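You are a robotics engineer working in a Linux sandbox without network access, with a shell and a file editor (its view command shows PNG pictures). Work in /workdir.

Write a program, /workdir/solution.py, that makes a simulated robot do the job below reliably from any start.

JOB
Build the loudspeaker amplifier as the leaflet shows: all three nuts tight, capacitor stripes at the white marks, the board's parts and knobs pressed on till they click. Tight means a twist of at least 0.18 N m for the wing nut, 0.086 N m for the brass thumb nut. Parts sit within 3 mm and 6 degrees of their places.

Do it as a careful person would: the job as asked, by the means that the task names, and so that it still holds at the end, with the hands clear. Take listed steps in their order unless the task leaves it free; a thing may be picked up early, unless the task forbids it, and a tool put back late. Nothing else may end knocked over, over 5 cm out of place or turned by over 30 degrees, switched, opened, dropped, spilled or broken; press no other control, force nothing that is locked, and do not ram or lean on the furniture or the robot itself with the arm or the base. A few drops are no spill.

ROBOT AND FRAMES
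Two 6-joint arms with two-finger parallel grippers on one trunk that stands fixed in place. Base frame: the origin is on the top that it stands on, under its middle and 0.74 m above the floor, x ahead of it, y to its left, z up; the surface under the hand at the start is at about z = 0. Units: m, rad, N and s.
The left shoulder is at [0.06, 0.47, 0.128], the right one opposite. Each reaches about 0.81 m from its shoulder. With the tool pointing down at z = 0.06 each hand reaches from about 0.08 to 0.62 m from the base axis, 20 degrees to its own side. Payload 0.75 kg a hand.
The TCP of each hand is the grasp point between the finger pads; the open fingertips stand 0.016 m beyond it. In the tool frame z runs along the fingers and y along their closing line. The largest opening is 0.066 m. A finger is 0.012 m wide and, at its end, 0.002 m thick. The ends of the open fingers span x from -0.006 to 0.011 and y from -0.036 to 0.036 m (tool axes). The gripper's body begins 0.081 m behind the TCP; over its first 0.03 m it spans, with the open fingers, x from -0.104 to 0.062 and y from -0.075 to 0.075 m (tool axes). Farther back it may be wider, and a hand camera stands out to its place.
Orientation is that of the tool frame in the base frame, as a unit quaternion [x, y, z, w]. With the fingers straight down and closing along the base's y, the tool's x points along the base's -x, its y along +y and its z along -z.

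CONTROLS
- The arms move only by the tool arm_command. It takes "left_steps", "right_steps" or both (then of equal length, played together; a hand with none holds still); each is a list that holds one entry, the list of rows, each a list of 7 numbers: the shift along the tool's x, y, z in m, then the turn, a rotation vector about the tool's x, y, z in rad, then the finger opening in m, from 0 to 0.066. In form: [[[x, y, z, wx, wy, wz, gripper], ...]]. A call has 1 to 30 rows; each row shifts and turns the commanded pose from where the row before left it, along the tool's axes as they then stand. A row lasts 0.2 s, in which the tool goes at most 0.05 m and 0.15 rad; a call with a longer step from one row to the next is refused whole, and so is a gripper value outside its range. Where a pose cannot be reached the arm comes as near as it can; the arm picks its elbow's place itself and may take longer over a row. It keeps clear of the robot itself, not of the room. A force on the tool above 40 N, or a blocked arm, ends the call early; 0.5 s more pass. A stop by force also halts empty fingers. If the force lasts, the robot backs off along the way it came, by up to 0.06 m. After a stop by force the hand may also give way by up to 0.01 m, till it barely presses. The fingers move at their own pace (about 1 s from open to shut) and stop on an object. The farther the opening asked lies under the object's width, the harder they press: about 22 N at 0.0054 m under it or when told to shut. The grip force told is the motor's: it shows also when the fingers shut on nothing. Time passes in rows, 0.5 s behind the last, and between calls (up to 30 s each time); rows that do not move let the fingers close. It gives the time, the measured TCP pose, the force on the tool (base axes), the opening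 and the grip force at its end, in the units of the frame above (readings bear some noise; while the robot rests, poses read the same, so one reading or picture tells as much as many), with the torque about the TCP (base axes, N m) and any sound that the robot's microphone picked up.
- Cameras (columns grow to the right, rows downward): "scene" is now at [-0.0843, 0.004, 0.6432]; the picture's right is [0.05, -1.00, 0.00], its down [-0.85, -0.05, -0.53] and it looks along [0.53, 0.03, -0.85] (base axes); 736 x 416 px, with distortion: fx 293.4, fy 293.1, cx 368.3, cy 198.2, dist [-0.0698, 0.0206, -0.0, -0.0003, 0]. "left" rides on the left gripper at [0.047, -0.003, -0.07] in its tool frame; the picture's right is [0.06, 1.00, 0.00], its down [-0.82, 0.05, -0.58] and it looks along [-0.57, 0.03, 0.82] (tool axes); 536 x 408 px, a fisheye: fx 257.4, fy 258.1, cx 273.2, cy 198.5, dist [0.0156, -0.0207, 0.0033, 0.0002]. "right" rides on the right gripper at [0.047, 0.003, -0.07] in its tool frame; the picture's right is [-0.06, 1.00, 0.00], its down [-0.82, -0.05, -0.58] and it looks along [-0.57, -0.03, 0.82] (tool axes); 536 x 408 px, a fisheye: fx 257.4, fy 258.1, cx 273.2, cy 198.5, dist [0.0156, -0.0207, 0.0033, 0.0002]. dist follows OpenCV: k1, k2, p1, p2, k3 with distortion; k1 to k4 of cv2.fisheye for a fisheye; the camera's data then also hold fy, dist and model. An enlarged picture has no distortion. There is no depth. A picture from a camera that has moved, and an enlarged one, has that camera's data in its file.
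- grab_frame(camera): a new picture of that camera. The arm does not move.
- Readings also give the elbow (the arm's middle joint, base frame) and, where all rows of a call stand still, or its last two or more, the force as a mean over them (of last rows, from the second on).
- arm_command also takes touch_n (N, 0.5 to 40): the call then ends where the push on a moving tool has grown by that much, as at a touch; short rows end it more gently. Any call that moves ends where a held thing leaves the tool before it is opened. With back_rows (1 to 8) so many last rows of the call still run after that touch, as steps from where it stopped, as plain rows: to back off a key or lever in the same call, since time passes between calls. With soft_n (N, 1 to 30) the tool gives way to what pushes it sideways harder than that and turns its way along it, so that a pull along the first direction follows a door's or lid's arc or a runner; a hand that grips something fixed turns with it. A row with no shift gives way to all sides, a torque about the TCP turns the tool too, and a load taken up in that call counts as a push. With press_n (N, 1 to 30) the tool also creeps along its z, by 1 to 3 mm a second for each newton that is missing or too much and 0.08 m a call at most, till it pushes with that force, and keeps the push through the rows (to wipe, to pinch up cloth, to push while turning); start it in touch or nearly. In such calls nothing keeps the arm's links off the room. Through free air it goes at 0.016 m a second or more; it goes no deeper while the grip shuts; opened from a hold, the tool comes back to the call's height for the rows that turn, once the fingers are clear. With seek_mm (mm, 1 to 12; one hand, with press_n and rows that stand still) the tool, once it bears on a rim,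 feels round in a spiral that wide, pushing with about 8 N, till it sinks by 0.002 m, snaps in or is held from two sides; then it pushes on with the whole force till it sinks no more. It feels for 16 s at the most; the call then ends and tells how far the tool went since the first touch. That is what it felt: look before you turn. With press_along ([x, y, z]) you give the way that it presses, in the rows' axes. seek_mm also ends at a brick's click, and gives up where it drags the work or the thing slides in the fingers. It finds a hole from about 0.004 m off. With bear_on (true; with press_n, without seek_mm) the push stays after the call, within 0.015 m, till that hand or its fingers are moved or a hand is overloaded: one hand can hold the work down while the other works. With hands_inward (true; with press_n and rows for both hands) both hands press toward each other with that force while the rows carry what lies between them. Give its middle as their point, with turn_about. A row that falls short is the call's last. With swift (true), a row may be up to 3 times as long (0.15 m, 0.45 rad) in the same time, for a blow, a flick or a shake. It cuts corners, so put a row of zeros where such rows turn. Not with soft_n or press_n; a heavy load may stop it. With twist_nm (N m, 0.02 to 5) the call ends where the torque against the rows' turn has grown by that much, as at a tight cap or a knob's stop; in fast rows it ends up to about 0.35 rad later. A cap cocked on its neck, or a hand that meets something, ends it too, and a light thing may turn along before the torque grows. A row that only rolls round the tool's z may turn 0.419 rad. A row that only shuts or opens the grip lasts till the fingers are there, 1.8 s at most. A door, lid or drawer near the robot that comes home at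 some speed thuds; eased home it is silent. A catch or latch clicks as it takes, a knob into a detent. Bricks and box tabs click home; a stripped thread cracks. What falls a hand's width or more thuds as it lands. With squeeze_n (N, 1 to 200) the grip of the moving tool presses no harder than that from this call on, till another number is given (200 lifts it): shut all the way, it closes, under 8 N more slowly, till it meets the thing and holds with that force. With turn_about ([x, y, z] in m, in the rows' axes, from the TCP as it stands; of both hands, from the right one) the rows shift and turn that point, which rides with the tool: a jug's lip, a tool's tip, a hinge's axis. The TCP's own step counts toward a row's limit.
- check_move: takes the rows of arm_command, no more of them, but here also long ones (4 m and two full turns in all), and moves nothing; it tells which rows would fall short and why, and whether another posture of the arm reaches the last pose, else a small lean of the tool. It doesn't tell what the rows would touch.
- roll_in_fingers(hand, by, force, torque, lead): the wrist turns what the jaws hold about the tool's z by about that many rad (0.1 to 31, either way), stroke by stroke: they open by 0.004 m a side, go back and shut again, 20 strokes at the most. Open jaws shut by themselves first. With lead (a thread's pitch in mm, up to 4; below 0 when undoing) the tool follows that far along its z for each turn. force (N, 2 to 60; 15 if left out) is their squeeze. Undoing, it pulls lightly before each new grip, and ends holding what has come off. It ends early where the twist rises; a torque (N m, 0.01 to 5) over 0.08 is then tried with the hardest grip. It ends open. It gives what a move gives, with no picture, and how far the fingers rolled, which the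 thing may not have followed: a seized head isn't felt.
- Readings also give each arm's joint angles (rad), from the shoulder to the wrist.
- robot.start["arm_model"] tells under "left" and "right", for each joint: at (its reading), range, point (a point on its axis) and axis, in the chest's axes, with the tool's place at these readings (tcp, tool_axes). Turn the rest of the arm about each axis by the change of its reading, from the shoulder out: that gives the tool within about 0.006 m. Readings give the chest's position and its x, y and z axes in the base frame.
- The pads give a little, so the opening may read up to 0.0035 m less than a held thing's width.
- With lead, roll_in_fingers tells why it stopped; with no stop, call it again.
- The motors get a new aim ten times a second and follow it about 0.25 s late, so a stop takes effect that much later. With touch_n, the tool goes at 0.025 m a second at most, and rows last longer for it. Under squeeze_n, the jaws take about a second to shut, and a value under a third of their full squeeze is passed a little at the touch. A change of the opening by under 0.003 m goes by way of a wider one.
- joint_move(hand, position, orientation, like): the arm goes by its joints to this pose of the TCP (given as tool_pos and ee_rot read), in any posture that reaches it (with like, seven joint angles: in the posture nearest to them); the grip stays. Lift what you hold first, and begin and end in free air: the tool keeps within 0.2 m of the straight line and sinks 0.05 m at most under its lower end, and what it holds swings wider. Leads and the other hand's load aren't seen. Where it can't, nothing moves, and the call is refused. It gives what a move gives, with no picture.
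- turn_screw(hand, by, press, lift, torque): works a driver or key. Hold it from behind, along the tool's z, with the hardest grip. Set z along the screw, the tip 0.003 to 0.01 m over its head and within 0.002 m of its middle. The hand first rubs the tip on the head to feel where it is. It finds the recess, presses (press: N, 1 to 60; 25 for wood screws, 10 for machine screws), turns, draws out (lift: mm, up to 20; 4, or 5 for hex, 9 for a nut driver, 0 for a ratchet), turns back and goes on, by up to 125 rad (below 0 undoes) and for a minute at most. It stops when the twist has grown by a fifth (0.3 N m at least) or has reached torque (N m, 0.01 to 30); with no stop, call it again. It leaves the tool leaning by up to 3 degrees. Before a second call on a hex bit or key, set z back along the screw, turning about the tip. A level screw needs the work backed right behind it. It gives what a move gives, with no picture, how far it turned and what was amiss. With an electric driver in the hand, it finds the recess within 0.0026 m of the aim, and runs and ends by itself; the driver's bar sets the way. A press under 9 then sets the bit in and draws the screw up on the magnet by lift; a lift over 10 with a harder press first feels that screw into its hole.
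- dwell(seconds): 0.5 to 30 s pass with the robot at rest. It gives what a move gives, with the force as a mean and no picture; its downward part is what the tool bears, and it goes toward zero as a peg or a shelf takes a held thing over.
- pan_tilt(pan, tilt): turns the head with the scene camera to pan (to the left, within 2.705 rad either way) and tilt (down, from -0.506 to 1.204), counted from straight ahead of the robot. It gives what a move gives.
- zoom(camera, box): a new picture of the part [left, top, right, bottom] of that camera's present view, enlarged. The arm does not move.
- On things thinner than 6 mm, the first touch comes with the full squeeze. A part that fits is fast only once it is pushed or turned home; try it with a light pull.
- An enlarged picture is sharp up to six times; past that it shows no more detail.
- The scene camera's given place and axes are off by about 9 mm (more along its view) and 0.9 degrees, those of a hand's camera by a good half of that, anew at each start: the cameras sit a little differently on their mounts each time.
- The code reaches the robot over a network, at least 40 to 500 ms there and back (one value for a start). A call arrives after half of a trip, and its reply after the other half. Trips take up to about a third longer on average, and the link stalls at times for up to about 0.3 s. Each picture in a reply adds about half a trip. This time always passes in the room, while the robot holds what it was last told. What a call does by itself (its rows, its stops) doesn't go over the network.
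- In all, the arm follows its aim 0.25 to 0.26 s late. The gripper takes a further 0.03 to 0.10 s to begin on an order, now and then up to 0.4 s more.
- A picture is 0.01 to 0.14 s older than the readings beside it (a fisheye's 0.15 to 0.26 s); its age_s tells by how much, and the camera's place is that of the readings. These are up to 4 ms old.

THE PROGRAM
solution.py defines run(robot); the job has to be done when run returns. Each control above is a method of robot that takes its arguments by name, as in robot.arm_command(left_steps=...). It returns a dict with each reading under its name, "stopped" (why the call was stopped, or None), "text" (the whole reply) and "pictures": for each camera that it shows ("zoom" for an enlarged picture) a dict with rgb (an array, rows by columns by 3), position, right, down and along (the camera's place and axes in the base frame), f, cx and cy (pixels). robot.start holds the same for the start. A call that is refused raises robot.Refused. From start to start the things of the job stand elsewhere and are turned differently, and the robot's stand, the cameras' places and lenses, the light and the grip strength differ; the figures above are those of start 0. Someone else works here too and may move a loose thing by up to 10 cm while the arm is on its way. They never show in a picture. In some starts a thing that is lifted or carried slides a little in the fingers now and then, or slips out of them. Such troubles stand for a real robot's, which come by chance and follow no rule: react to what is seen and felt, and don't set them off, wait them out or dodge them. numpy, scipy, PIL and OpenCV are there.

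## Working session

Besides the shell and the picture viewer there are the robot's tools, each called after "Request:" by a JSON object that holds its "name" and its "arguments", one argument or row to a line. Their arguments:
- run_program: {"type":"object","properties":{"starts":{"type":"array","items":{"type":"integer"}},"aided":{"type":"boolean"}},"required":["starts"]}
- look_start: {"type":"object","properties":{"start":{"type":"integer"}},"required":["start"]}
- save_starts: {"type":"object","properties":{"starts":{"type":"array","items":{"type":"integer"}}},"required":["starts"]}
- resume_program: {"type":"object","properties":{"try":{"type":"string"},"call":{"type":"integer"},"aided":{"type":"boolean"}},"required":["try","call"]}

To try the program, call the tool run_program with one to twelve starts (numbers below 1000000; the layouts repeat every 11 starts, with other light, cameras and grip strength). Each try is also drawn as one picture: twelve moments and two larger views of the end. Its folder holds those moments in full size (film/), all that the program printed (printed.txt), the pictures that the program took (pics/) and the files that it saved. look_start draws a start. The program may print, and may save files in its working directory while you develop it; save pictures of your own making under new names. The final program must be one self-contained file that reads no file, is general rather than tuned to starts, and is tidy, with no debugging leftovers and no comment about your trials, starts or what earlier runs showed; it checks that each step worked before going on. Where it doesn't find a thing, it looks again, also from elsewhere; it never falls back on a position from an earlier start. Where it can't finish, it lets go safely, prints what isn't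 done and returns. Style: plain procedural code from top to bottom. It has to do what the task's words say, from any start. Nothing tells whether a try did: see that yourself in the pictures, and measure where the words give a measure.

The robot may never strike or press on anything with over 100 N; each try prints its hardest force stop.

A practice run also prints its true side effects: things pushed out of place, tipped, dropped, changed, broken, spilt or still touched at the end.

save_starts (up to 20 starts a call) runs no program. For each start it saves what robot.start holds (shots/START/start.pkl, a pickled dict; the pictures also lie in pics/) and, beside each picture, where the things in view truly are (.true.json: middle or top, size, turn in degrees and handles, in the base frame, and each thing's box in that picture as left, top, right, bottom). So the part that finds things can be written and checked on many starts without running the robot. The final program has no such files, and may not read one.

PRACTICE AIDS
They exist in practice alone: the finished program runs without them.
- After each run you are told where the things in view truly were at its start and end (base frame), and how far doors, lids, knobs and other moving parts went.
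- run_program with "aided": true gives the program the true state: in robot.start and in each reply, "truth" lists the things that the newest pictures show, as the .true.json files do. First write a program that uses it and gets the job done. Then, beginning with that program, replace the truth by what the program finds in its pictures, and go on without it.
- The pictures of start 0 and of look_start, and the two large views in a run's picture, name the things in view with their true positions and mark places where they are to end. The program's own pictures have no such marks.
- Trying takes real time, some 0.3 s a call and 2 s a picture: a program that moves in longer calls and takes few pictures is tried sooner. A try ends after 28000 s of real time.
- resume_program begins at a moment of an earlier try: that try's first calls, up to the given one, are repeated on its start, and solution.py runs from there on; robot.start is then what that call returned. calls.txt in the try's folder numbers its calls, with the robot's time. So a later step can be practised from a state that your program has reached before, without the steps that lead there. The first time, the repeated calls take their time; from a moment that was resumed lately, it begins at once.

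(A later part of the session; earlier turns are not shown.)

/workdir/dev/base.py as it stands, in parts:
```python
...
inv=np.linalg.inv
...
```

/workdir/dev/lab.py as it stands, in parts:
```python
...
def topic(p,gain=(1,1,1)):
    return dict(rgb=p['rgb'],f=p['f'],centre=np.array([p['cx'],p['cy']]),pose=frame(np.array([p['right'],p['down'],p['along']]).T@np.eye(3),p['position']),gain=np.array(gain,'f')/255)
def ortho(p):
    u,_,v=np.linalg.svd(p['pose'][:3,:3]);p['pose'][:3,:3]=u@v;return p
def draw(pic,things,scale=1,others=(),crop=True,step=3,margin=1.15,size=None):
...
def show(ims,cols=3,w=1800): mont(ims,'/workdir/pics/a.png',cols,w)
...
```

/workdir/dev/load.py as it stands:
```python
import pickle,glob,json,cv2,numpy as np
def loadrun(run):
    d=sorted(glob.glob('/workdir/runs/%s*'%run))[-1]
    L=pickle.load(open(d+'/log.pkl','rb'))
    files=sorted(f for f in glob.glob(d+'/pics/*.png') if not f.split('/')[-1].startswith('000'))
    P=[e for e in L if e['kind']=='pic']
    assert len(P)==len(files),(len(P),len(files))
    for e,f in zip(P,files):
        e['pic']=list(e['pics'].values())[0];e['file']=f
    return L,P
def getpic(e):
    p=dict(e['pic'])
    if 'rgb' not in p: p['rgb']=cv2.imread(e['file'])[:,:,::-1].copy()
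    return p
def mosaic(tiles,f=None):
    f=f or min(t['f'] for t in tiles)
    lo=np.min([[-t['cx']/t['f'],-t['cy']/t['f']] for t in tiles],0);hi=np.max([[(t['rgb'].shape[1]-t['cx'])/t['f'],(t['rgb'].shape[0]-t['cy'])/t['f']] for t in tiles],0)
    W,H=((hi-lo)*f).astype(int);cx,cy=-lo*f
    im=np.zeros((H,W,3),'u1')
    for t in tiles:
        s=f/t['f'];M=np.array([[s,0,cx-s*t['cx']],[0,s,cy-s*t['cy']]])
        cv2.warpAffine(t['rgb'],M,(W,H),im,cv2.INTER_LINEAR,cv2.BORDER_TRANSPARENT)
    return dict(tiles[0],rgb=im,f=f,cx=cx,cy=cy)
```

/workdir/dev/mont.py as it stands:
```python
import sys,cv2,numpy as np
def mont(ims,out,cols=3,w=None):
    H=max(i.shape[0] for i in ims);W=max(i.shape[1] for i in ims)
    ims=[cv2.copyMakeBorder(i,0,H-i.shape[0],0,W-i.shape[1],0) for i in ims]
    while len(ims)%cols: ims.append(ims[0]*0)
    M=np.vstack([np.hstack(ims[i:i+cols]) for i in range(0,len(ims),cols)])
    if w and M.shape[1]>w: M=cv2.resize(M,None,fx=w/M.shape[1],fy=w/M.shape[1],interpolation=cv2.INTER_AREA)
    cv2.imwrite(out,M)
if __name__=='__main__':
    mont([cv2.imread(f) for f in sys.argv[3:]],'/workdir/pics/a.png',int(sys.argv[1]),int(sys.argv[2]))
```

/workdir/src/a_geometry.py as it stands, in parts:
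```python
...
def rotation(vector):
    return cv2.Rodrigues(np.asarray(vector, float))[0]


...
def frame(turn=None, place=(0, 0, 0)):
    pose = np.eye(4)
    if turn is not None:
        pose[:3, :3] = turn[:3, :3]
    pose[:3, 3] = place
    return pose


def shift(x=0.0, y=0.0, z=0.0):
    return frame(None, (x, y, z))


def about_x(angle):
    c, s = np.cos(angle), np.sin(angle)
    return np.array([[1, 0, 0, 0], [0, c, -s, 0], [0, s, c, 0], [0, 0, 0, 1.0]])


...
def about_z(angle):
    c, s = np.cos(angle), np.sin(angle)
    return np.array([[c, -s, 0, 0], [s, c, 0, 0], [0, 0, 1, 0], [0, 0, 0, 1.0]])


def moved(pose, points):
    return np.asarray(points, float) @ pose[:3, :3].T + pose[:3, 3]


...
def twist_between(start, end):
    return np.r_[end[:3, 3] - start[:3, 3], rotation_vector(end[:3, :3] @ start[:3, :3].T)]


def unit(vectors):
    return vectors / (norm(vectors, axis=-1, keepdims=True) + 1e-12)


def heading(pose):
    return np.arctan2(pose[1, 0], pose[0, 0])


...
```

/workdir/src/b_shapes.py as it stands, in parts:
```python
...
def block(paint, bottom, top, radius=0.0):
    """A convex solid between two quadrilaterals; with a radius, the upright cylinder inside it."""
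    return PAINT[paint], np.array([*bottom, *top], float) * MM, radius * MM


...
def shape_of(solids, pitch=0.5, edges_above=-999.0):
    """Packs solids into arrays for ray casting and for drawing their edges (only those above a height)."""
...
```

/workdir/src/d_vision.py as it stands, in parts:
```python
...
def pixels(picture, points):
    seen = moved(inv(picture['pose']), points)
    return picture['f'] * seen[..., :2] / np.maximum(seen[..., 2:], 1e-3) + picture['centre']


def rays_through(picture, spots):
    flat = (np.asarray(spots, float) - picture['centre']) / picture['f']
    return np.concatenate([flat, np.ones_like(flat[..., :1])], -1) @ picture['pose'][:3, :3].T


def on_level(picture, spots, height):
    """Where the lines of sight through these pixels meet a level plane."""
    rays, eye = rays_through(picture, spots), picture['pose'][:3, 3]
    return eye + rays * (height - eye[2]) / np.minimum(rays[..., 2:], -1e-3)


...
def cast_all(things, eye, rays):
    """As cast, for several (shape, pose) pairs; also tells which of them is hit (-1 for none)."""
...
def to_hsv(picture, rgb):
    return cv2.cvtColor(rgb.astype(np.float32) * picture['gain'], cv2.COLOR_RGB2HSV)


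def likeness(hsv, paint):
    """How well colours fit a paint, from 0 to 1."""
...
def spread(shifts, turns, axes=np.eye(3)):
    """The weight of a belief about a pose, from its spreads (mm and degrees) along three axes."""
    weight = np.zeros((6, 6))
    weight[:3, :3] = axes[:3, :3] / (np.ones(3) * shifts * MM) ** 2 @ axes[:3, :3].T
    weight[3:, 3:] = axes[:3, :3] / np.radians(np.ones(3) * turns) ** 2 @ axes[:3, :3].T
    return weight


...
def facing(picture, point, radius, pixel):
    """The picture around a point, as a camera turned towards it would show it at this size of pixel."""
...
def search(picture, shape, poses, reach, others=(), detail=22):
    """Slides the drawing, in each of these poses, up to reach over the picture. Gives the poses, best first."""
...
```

View /workdir/pics/a.png

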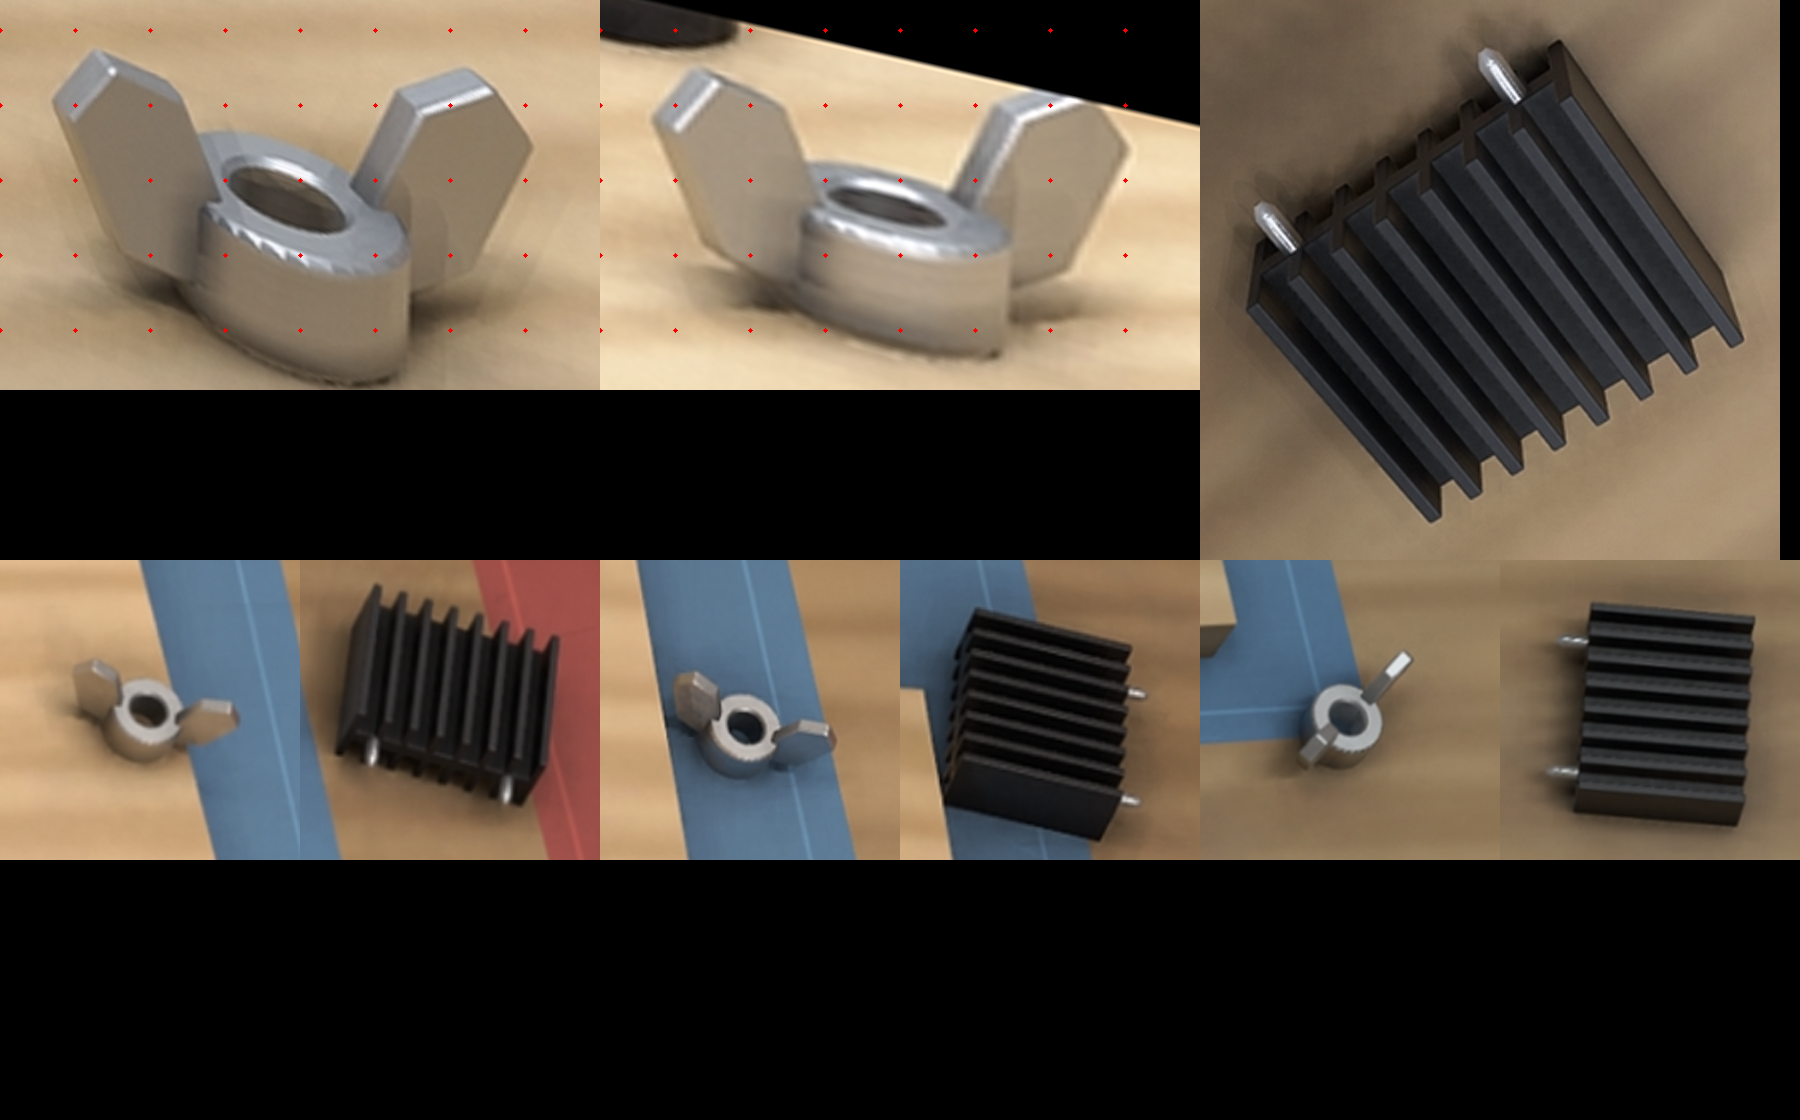

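```bash
cd /workdir
cat > src/c_parts.py <<'E'

def polar(radius, degrees, z):
    return radius * np.cos(np.radians(degrees)), radius * np.sin(np.radians(degrees)), z


def rounded(paint, diameter, low, high, bevel):
    return [rod(paint, 0, 0, diameter, low + bevel, high - bevel), rod(paint, 0, 0, diameter - 2 * bevel, low, high)]


def ringed_hole(x, y, ring, hole):
    return [rod('grey', x, y, ring, 0, 0.04), rod('shade', x, y, hole, 0, 0.06)]


def capacitor_solids():
    solids = rounded('blue', 22, 0, 30, 1) + [rod('grey', 0, 0, 16.3, 30, 30.05)]
    for a, b in ((155, 180), (180, 205)):
        solids.append(block('white', [polar(8.2, a, 3.5), polar(11.25, a, 3.5), polar(11.25, b, 3.5), polar(8.2, b, 3.5)],
                            [polar(8.2, a, 30.3), polar(11.25, a, 29.7), polar(11.25, b, 29.7), polar(8.2, b, 30.3)]))
    return solids + [rod('metal', x, y, 1.5, -5.7, 0) for x, y in CAPACITOR_PINS]


def wing_nut_solids():
    solids = [rod('side', 0, 0, 13, 0, 7.9), rod('grey', 0, 0, 12.6, 7.9, 8), rod('shade', 0, 0, 6.6, 8, 8.05)]
    for sign in (-1, 1):
        for corners in (((5.3, 2), (11.3, 4), (16, 13), (5.3, 8)), ((5.3, 8), (16, 13), (13, 17), (8.8, 15.2))):
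            solids.append(block('side', *([(sign * x, y, z) for x, z in corners] for y in (-1.4, 1.4))))
    return solids


def board_solids():
    solids = [box('green', 0, 0, 150, 110, -2, 0), box('orange', -2, 2, 15.5, 21.7, 0, 20),
              box('black', *CARD_SEAT[:2], 41.5, 8.8, 0, 8.7), box('black', *FUSE_SEAT[:2], 23.6, 8.8, 0, 8.7)]
    for x, y in STUDS:
        solids += ringed_hole(x, y, 10, 4.8)
    for sign in (-1, 1):
        solids += ringed_hole(SINK_SEAT[0] + sign * 12.7, SINK_SEAT[1], 5.3, 3.1)
    for x, y, _ in CAPACITOR_SEATS:
        solids += [rod('white', x, y, 26.8, 0, 0.01), rod('green', x, y, 25.1, 0, 0.02),
                   box('white', x - 10.4, y, 4.2, 14, 0, 0.03)]
        for dx, dy in CAPACITOR_PINS:
            solids += ringed_hole(x + dx, y + dy, 4.5, 2.3)
    for x, y, _ in KNOB_SEATS:
        solids += [box('teal', x, y, 12.7, 11.6, 0, 8), rod('metal', x, y, 5.8, 8, 18)]
    return solids


def chassis_solids():
    solids = [box('side', 0, 0, 270, 136, 0, PLATE - 0.05), box('grey', 0, 0, 270, 136, PLATE - 0.05, PLATE),
              rod('metal', *BOLT, 5.6, PLATE, 54)]
    solids += [box('black', 0, sign * 68.05, 270, 0.1, PLATE - 1, PLATE + 8) for sign in (-1, 1)]
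    return solids + [rod('metal', BOARD_MIDDLE + x, y, 3.6, PLATE, 29 if x * y > 0 else 25) for x, y in STUDS]


def tray_solids(length, width, height):
    return [box('side', 0, 0, length, width, 0, height - 0.05), box('wood', 0, 0, length, width, height - 0.05, height)]


def finger_solids(opening):
    solids = []
    for sign in (-1, 1):
        tip, root, wide, base = ([(x, sign * (opening / MM / 2 + y), z) for x, y in ((x0, y0), (x1, y0), (x1, y1), (x0, y1))]
                                 for x0, x1, y0, y1, z in ((-1.9, 8.05, -0.07, 1.36, 16), (-18.7, 17, 4.6, 22, -30),
                                                           (-18.7, 17, 4.6, 60, -30), (-33, 19, 8.6, 60, -70)))
        solids += [block('black', root, tip), block('black', base, wide)]
    return solids


# Places on the chassis and on the board; a seat is where the underside of a part's body ends up.
PLATE = 6.0
BOLT = (-90, 0)
BOARD_MIDDLE = 50
STUDS = ((-66, -46), (66, 46), (-66, 46), (66, -46))
CAPACITOR_PINS = ((5, 0), (-5, 3.3), (-5, -3.3))
CAPACITOR_SEATS = ((-44, 30, 0), (-44, 1, 0))
FUSE_SEAT, CARD_SEAT, SINK_SEAT = (-32, -34, 9), (44, 6, 9), (12, 42, 0)
KNOB_SEATS = ((-1, -38, 10), (24, -38, 10), (49, -38, 10))
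TRAY_HOLES = {'capacitor': ((90, 52), (90, 0)), 'sink': ((90, -52),), 'card': ((45, 39),), 'fuse': ((45, -39),)}

SOLIDS = {
    'mat': [box('mat', 0, 0, 315, 725.5, -0.1, 0)],
    'chassis': chassis_solids(),
    'small tray': tray_solids(226, 164, 14) + [rod('shade', 90, y, 15.6, 14, 14.05) for y in (0, 52)]
    + [box('shade', 90, -52, 4, 29.2, 14, 14.05), box('shade', 45, -39, 2.3, 16.4, 14, 14.05)]
    + [rod('wood', -90, y, 3, 14, 19) for y in (-58.5, -19.5, 19.5, 58.5)],
    'large tray': tray_solids(270, 180, 8) + [box('wood', -72, y, 90, 8, 8, 18) for y in (-46, 46)]
    + [rod('wood', 98, y, size, 8, top) for y in (-48, 48) for size, top in ((26, 20), (5, 28))],
    'board': board_solids(),
    'pad': [rod('black', 0, 0, 56, 0.5, 2.7), rod('side', 0, 0, 8, 2.7, 2.75)],
    'disc': [rod('side', 0, 0, 44, 0, 2.9), rod('grey', 0, 0, 43.6, 2.9, 3), rod('side', 0, 0, 8, 3, 3.05)],
    'transformer': [rod('copper', 0, 0, size, low, 30 - low) for size, low in ((57.5, 9), (55.5, 4), (46, 0.3))]
    + [rod('yellow', 0, 0, 58, 9.5, 20.5), rod('black', 0, 0, 26.2, 29.7, 29.8), rod('shade', 0, 0, 7.2, 29.8, 29.9)],
    'wing nut': wing_nut_solids(),
    'spacer': rounded('white', 12, 0, 12, 0.6) + [rod('side', 0, 0, 5, z, z + dz) for z, dz in ((12, 0.05), (0, -0.05))],
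    'thumb nut': rounded('brass', 16, 4, 13, 0.4) + [rod('brass', 0, 0, 10, 0, 4)]
    + [rod('shade', 0, 0, 5.6, z, z + dz) for z, dz in ((13, 0.05), (0, -0.05))],
    'capacitor': capacitor_solids(),
    'fuse': [box('orange', 0, 0, 18.8, 4.7, 0, 12)] + [box('metal', x, 0, 5, 0.8, -6, 0) for x in (-4.75, 4.75)],
    'card': [box('red', 0, 0, 38, 1.5, 0, 28), box('shade', 0, 0, 20.2, 5.6, 9.5, 21.2), box('brass', 0, 0, 30, 1.5, -6, 0)],
    'sink': [box('black', 0, 0, 36, 4, 0, 30)] + [box('black', x, 0, 1.4, 14, 0, 30) for x in np.linspace(-17.3, 17.3, 8)]
    + [rod('metal', x, 0, 2.4, -5.5, 0) for x in (-12.7, 12.7)],
}
SOLIDS.update({f'{paint} knob': rounded(paint, 16, 0, 16, 1) + [rod('grey', 0, 0, 10.8, 16, 16.05),
                                                              rod('shade', 0, 0, 6.6, 0, -0.05)]
               for paint in ('red', 'black')})
FIXTURES = ('mat', 'chassis', 'small tray', 'large tray')
SHAPES = {kind: shape_of(solids, 1.5 if kind in FIXTURES else 0.7 if kind == 'board' else 0.35)
          for kind, solids in SOLIDS.items()}

# The loose things in the order of search: how many, the paint that gives them away, and in how many
# ways they fit their seat (0: turned any way).
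PARTS = {
    'board': (1, 'green', 1), 'transformer': (1, 'copper', 0), 'capacitor': (2, 'blue', 1), 'card': (1, 'red', 2),
    'fuse': (1, 'orange', 2), 'thumb nut': (2, 'brass', 0), 'red knob': (1, 'red', 0), 'pad': (1, 'black', 0),
    'sink': (1, 'black', 2), 'black knob': (2, 'black', 0), 'disc': (1, 'grey', 0), 'spacer': (4, 'white', 0),
    'wing nut': (1, 'grey', 2),
}

E
cat > src/e_survey.py <<'E'

# ---------------------------------------------------------------- what is where

# WORLD holds what is known of the room: the pose of each fixture and the list of loose things.
WORLD = dict(things=[], obstacles=[])
GOOD_SCORE = 0.42


def fixtures():
    return [(SHAPES[kind], WORLD[kind]) for kind in FIXTURES if kind in WORLD]


def things_in_place(but=None):
    return [(SHAPES[thing['kind']], thing['pose']) for thing in WORLD['things']
            if thing is not but and thing['pose'] is not None]


def near(things, point, radius):
    return [(shape, pose) for shape, pose in things if norm(moved(pose, shape['centre']) - point) < radius + shape['size']]


def level_at(point):
    """The height of the surface that a small thing would rest on here."""
    level = 0.0
    decks = [(WORLD[kind], size, height) for kind, size, height in
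             (('small tray', (113, 82), 14), ('large tray', (135, 90), 8), ('chassis', (135, 70), PLATE))]
    decks += [(WORLD['large tray'] @ shift(0.098, y), (13, 13), 20) for y in (-0.048, 0.048)]
    decks += [(thing['pose'], (75, 55), 0) for thing in WORLD['things'] if thing['kind'] == 'board' and thing['done']]
    for pose, size, height in decks:
        if (abs(moved(inv(pose), point)[:2]) < np.array(size) * MM).all():
            level = max(level, pose[2, 3] + height * MM)
    return level


def tray_seats(kind):
    return [WORLD['small tray'] @ shift(x * MM, y * MM, 14 * MM) @ about_z(np.pi / 2) for x, y in TRAY_HOLES.get(kind, ())]


def turns(kind, count):
    ways = PARTS[kind][2]
    return [about_z(angle) for angle in np.arange(count // ways if ways else 1) * 2 * np.pi / count]


def rest_poses(kind, level):
    """The ways a thing can rest on a surface, each with its middle above the origin."""
    shape = SHAPES[kind]
    ways = []
    if kind not in ('card', 'fuse', 'sink'):
        ways += [(turn, -shape['low'][2]) for turn in turns(kind, 36 if kind == 'board' else 24)]
    if kind in ('thumb nut', 'red knob', 'black knob'):
        ways.append((about_x(np.pi), shape['high'][2]))
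    if kind not in ('board', 'pad', 'disc', 'transformer'):
        rolls = turns(kind, 3) if kind == 'capacitor' else [np.eye(4)]
        ways += [(about_z(angle) @ about_x(np.pi / 2) @ roll, shape['high'][1])
                 for angle in np.arange(12 if kind == 'spacer' else 24) * np.pi / 12 for roll in rolls]
    return [frame(turn, (*-moved(turn, shape['centre'])[:2], level + height)) for turn, height in ways]


def best_fit(picture, kind, poses, reach, belief, others, tries=3):
    """Searches for a thing in these poses and fits the likeliest ones."""
    shape = SHAPES[kind]
    best = dict(pose=poses[0], score=0.0, count=0, weight=np.zeros((6, 6)))
    for pose in search(picture, shape, poses, reach, others, 45 if shape['size'] > 0.06 else 22)[:tries]:
        middle = moved(pose, shape['centre'])
        rough = facing(picture, middle, 1.5 * shape['size'], shape['size'] / (110 if shape['size'] > 0.06 else 40))
        found = fit(rough, shape, pose, belief, others, (7, 5, 3), step=3)
        found = fit(picture, shape, found['pose'], belief, others, (5, 3, 2), pose)
        if found['score'] > best['score']:
            best = found
    return best


def examine(picture, kind, spot, others):
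    """Tries a thing of this kind at a spot of a scene picture, on each surface that it could stand on."""
    shape = SHAPES[kind]
    belief = spread((10, 10, 8), (7, 7, 15)) if kind == 'board' else spread((10, 10, 0.7), (3, 3, 15))
    rise = shape['centre'][2] - shape['low'][2]
    around = [on_level(picture, spot, height + rise) + (dx, dy, 0) for height in (0, 0.02)
              for dx, dy in ((0, 0), (0.008, 0), (-0.008, 0), (0, 0.008), (0, -0.008))]
    best = dict(score=0.0)
    for level in [0.014] if kind == 'board' else sorted({level_at(point) for point in around}):
        point = on_level(picture, spot, level + rise)
        poses = [shift(*point[:2]) @ pose for pose in rest_poses(kind, level)]
        poses += [seat @ turn for seat in tray_seats(kind) if norm(seat[:2, 3] - point[:2]) < 0.02 and level > 0.01
                  for turn in turns(kind, 24 if kind == 'capacitor' else 2)]
        found = best_fit(picture, kind, poses, 0.006 + 0.3 * shape['size'], belief, near(others, point, 0.06))
        if kind != 'board' and abs(level_at(moved(found['pose'], shape['centre'])) - level) > MM:
            found['score'] *= 0.8
        if found['score'] > best['score']:
            best = found
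    return best


def shrunk(picture, factor):
    return dict(picture, rgb=cv2.resize(picture['rgb'], None, fx=1 / factor, fy=1 / factor, interpolation=cv2.INTER_AREA),
                f=picture['f'] / factor, centre=(picture['centre'] + 0.5) / factor - 0.5)


def in_work_area(points):
    x, y = points[..., 0], points[..., 1]
    inside = (x > -0.07) & (x < 0.68) & (y > WORLD['kit edge'] - 0.025) & (y < WORLD['wall'] - 0.01)
    for foot, right, left in WORLD['leaflets']:
        inside &= (x < foot) | (y < right) | (y > left)
    for cx, cy, radius in ((0, 0, 0.055), (0.05, 0.47, 0.105), (0.05, -0.47, 0.105)):
        inside &= np.hypot(x - cx, y - cy) > radius
    return inside


def paint_spots(picture, kind, known):
    """Middles of the patches of a thing's paint in a scene picture that no known thing accounts for."""
    small = shrunk(picture, 2)
    mask = likeness(to_hsv(small, small['rgb']), PAINT[PARTS[kind][1]]) > 0.75
    rows, columns = np.nonzero(mask)
    spots = np.c_[columns, rows]
    keep = in_work_area(on_level(small, spots, 0.008))
    eye = small['pose'][:3, 3]
    keep[keep] = np.isinf(cast_all([(grown(shape), pose) for shape, pose in known], eye,
                                   unit(rays_through(small, spots[keep])))[0])
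    mask[rows[~keep], columns[~keep]] = False
    mask = cv2.morphologyEx(mask.astype(np.uint8), cv2.MORPH_OPEN, np.ones((2, 2)))
    count, _, stats, middles = cv2.connectedComponentsWithStats(cv2.morphologyEx(mask, cv2.MORPH_CLOSE, np.ones((7, 7))))
    spots = []
    for index in range(1, count):
        size = SHAPES[kind]['size'] * small['f'] / norm(on_level(small, middles[index], 0) - eye)
        if (0.02 if kind == 'wing nut' else 0.2) < stats[index, cv2.CC_STAT_AREA] / size ** 2 < 6:
            spots.append(middles[index] * 2 + 0.5)
    return spots


def grown(shape, margin=1.5 * MM):
    """The shape made a little larger all round, for ray casting."""
    return dict(shape, offset=shape['offset'] + margin, extent=shape['extent'] + 2 * margin,
                radius=np.where(shape['radius'] > 0, shape['radius'] + margin, 0))


def find_kind(picture, kind):
    """All the unknown things of one kind that a scene picture shows, the surest first."""
    known = things_in_place()
    masked = known + [(SHAPES['chassis'], WORLD['chassis'])] * (PARTS[kind][1] in ('grey', 'white'))
    found = [examine(picture, kind, spot, known + fixtures()[1:]) for spot in paint_spots(picture, kind, masked)]
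    sure = []
    for candidate in sorted(found, key=lambda one: -one['score']):
        if candidate['score'] > GOOD_SCORE and all(norm(candidate['pose'][:3, 3] - one['pose'][:3, 3]) > 0.012 for one in sure):
            sure.append(candidate)
    note('find', kind, [round(one['score'], 2) for one in found])  # DBG
    return sure


def top_view(picture):
    """The bench seen straight from above: its colours and the place of each cell."""
    x, y = np.meshgrid(np.arange(0.0, 0.7, 0.003), np.arange(-0.5, 0.66, 0.003), indexing='ij')
    points = np.stack([x, y, 0 * x], -1)
    small = shrunk(picture, 4)
    return cv2.remap(small['rgb'], pixels(small, points).astype(np.float32), None, cv2.INTER_LINEAR), points


def patches(mask, least):
    """The connected patches of a mask with at least so many cells, the largest first."""
    count, labels, stats, _ = cv2.connectedComponentsWithStats(
        cv2.morphologyEx(mask.astype(np.uint8), cv2.MORPH_OPEN, np.ones((3, 3))))
    return [labels == 1 + index for index in np.argsort(-stats[1:, cv2.CC_STAT_AREA]) if stats[1 + index, cv2.CC_STAT_AREA] >= least]


def white_balance(colours, brightness=0.55):
    """Gains that make the chassis plate, of which these are colours, a middle grey."""
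    return (brightness / np.maximum(np.median(colours, 0), 1)).astype(np.float32)


def find_fixtures(picture):
    """Finds the mat, the chassis and the trays, and corrects the picture's colours and its camera's pose by them."""
    top, points = top_view(picture)
    hsv = to_hsv(picture, top)
    blue = patches((abs(hsv[..., 0] - 210) < 16) & (hsv[..., 1] > 0.32), 150)
    if not blue:
        return False
    cells = points[np.any(blue, 0)]
    low, high = cells.min(0), cells.max(0)
    over_mat = ((points[..., 1] > low[1]) & (points[..., 1] < high[1]) & (points[..., 0] < high[0] + 0.012)
                & (points[..., 0] > 0.08))
    grey = patches(over_mat & (hsv[..., 1] < 0.26) & (hsv[..., 2] > 0.2) & (abs(hsv[..., 0] - 35) > 25) | over_mat & (hsv[..., 1] < 0.13), 1500)
    if not grey:
        return False
    picture['gain'] = white_balance(top[grey[0]])
    hsv = to_hsv(picture, top)
    (x, y), sides, angle = cv2.minAreaRect(points[grey[0]][:, :2].astype(np.float32))
    lengthwise = np.radians(angle if sides[0] > sides[1] else angle + 90)
    loose = spread(15, 1.2)
    found = {'mat': best_fit(picture, 'mat', [shift(*(low + high) / 2) @ about_z(a) for a in (-0.03, 0, 0.03)], 0.02, loose, [], 1)}
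    level_camera(picture, found)
    flat = spread((15, 15, 1), (0.3, 0.3, 3))
    found['chassis'] = best_fit(picture, 'chassis', [shift(x, y) @ about_z(lengthwise + a) for a in (0, np.pi)], 0.03, flat, [])
    middle = found['mat']['pose'][:3, 3]
    for kind, offset, reach in (('small tray', (-0.03, -0.25, 0), 0.07), ('large tray', (-0.03, 0.24, 0), 0.1)):
        poses = [shift(*middle + offset) @ about_z(a) for a in np.radians(np.arange(-42, 43, 3))]
        found[kind] = best_fit(picture, kind, poses, reach, flat, [(SHAPES['mat'], found['mat']['pose'])])
    for _ in range(2):
        for kind in FIXTURES:
            others = [(SHAPES[other], found[other]['pose']) for other in FIXTURES if other != kind]
            found[kind] = fit(picture, SHAPES[kind], found[kind]['pose'], spread(3, 0.5), others, (4, 3, 2))
        level_camera(picture, found)
    note('fixtures', {kind: round(found[kind]['score'], 2) for kind in FIXTURES})  # DBG
    if min(one['score'] for one in found.values()) < 0.3:
        return False
    WORLD.update({kind: found[kind]['pose'] for kind in FIXTURES})
    WORLD['bench'] = shape_of([(paint, moved(WORLD[kind], corners), radius) for kind in FIXTURES
                               for paint, corners, radius in SOLIDS[kind]], 1.5)
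    find_surroundings(picture)
    return True


def level_camera(picture, found):
    """Moves the camera so that the fixtures lie flat on the bench, and settles their poses."""
    total, pull, levers = np.diag(np.diag(spread(20, 2))[2:5]), np.zeros(3), {}
    for kind, one in found.items():
        x, y, z = one['pose'][:3, 3]
        levers[kind] = np.array([z, -one['pose'][1, 2], one['pose'][0, 2]]), np.array([[1, y, -x], [0, 1, 0], [0, 0, 1]])
        weight = inv(inv(one['weight'] + spread(50, 10))[2:5, 2:5] + inv(spread(0.7, 0.05))[2:5, 2:5])
        total += levers[kind][1].T @ weight @ levers[kind][1]
        pull -= levers[kind][1].T @ weight @ levers[kind][0]
    lift, roll, pitch = np.linalg.solve(total, pull)
    correction = frame(rotation([roll, pitch, 0]), (0, 0, lift))
    picture['pose'] = correction @ picture['pose']
    for kind, one in found.items():
        weight = one['weight'] + spread(50, 10)
        off = levers[kind][0] + levers[kind][1] @ [lift, roll, pitch]
        dx, dy, turn = np.linalg.solve(weight[np.ix_([0, 1, 5], [0, 1, 5])], weight[[0, 1, 5], 2:5] @ off)
        pose = correction @ one['pose']
        one['pose'] = shift(pose[0, 3] + dx, pose[1, 3] + dy) @ about_z(heading(pose) + turn)


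def find_surroundings(picture):
    """Finds what the arms have to keep clear of: the wall, the other kit on its red mat, the leaflets."""
    top, points = top_view(picture)
    hsv = to_hsv(picture, top)
    x, y = points[..., 0], points[..., 1]
    far, middle = WORLD['mat'][0, 3] + 0.1575, WORLD['mat'][1, 3]
    WORLD['wall'], WORLD['kit edge'] = middle + 0.52, middle - 0.395
    paper = (likeness(hsv, PAINT['wood']) < 0.5) & (hsv[..., 1] < 0.22) & (hsv[..., 2] > 0.4) & (x > far + 0.003)
    paper = cv2.morphologyEx((paper & (y < WORLD['wall'] - 0.03)).astype(np.uint8), cv2.MORPH_CLOSE, np.ones((3, 3)))
    WORLD['leaflets'] = []
    for patch in patches(paper, 250):
        foot = x[patch].min()
        across = y[patch & (x < foot + 0.035)]
        if across.max() - across.min() > 0.04:
            WORLD['leaflets'].append((foot, across.min() - 0.004, across.max() + 0.004))
    wall, edge = WORLD['wall'] / MM, WORLD['kit edge'] / MM
    solids = [box('side', 300, wall + 100, 1600, 200, 0, 900), box('side', 330, edge - 210, 200, 400, 0, 12),
              box('side', 330, edge - 225, 200, 400, 0, 45), box('side', 330, edge - 250, 200, 400, 0, 75),
              rod('side', 0, 0, 110, 0, 700), rod('side', 50, 470, 240, 0, 80), rod('side', 50, -470, 240, 0, 80)]
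    for foot, right, left in np.array(WORLD['leaflets']).reshape(-1, 3) / MM:
        solids.append(block('side', *([(x, y, z) for x, y in ((front, right), (950, right), (950, left), (front, left))]
                                      for front, z in ((foot, 0), (foot + 70, 330)))))
    WORLD['obstacles'] = [(shape_of(solids, 500), np.eye(4))]

E
cat >> dev/lab.py <<'E'
def note(*a): NOTES.append(a)
NOTES=[]
def scenes(S=range(22,33)):
    for s in S:
        L,P=loadrun('010_start%d'%s);m=ortho(topic(mosaic([getpic(e) for e in P[1:17]])));yield s,m,L[-1]['truth']
E
cat > dev/s1.py <<'E'
exec(open('dev/lab.py').read())
SC=pickle.load(open('dev/scenecal2.pkl','rb'));ims=[];W={}
for s,m,tr in scenes([int(a) for a in sys.argv[1:]] or range(22,33)):
    t0=time.time();NOTES.clear();WORLD.clear();WORLD.update(things=[])
    ok=find_fixtures(m)
    print(s,ok,NOTES,twist_between(SC[s],m['pose'])*([1000]*3+[57.3]*3),m['gain']*255,np.round(WORLD.get('leaflets',0),2).tolist(),'%.1fs'%(time.time()-t0))
    if ok: ims.append(draw(shrunk(m,4),fixtures(),crop=False,step=4)[:380,:690]);W[s]=dict(WORLD),m['pose'],m['gain']
show(ims,3)
pickle.dump(W,open('dev/worlds.pkl','wb'))
E
python3 dev/s1.py
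```

```text
22 True [('fixtures', {'mat': 0.59, 'chassis': 0.69, 'small tray': 0.97, 'large tray': 0.55})] [-4.922 -7.732  1.949  0.038  0.066 -0.166] [1.389 1.252 1.122] [[0.54, 0.14, 0.35], [0.64, 0.24, 0.36]] 5.0s
23 True [('fixtures', {'mat': 0.67, 'chassis': 0.75, 'small tray': 0.89, 'large tray': 0.66})] [-19.728   3.46    1.607   0.006   0.012  -0.317] [1.349 1.199 1.062] [[0.5, -0.17, 0.21], [0.61, -0.21, -0.06], [0.65, 0.05, 0.13], [0.66, 0.14, 0.23]] 4.3s
24 True [('fixtures', {'mat': 0.52, 'chassis': 0.66, 'small tray': 0.87, 'large tray': 0.71})] [ 8.384  9.218  1.235  0.035  0.041 -0.756] [0.893 0.911 0.911] [[0.53, -0.17, 0.27], [0.62, -0.5, -0.43]] 3.9s
25 True [('fixtures', {'mat': 0.85, 'chassis': 0.69, 'small tray': 0.84, 'large tray': 0.77})] [2.935 4.511 1.569 0.02  0.014 0.337] [1.159 1.096 0.974] [[0.51, -0.15, 0.28]] 3.2s
26 True [('fixtures', {'mat': 0.56, 'chassis': 0.67, 'small tray': 0.98, 'large tray': 0.72})] [ 1.147 -2.8    0.375  0.02  -0.017  0.801] [1.189 1.189 1.15 ] [[0.54, -0.11, 0.32]] 5.0s
27 True [('fixtures', {'mat': 0.61, 'chassis': 0.61, 'small tray': 0.91, 'large tray': 0.76})] [ 1.323  7.685  1.696  0.01  -0.047  0.399] [0.929 0.954 0.954] [[0.52, -0.15, 0.28], [0.61, -0.5, -0.42]] 3.9s
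28 True [('fixtures', {'mat': 0.89, 'chassis': 0.63, 'small tray': 0.95, 'large tray': 0.69})] [ -4.712 -10.117   0.833  -0.028  -0.002  -0.432] [0.911 0.905 0.935] [[0.53, -0.27, 0.17], [0.6, -0.5, -0.45]] 5.3s
29 True [('fixtures', {'mat': 0.67, 'chassis': 0.67, 'small tray': 0.9, 'large tray': 0.53})] [15.941  1.386  1.207  0.007  0.017  0.423] [1.055 1.087 1.113] [[0.53, -0.17, 0.26], [0.63, -0.5, -0.43]] 4.6s
30 True [('fixtures', {'mat': 0.63, 'chassis': 0.63, 'small tray': 0.97, 'large tray': 0.82})] [1.154 0.185 0.432 0.013 0.027 0.061] [0.866 0.871 0.84 ] [[0.52, -0.22, 0.22], [0.61, -0.5, -0.43]] 4.9s
31 True [('fixtures', {'mat': 0.5, 'chassis': 0.72, 'small tray': 0.88, 'large tray': 0.71})] [ 7.791 10.101  2.106 -0.172  0.078 -0.27 ] [1.275 1.199 1.087] [[0.52, -0.13, 0.31]] 3.3s
32 True [('fixtures', {'mat': 0.67, 'chassis': 0.66, 'small tray': 0.85, 'large tray': 0.32})] [ 4.914  2.226  1.332  0.017 -0.007  0.062] [1.131 1.091 1.062] [[0.52, -0.12, 0.32]] 5.2s
```

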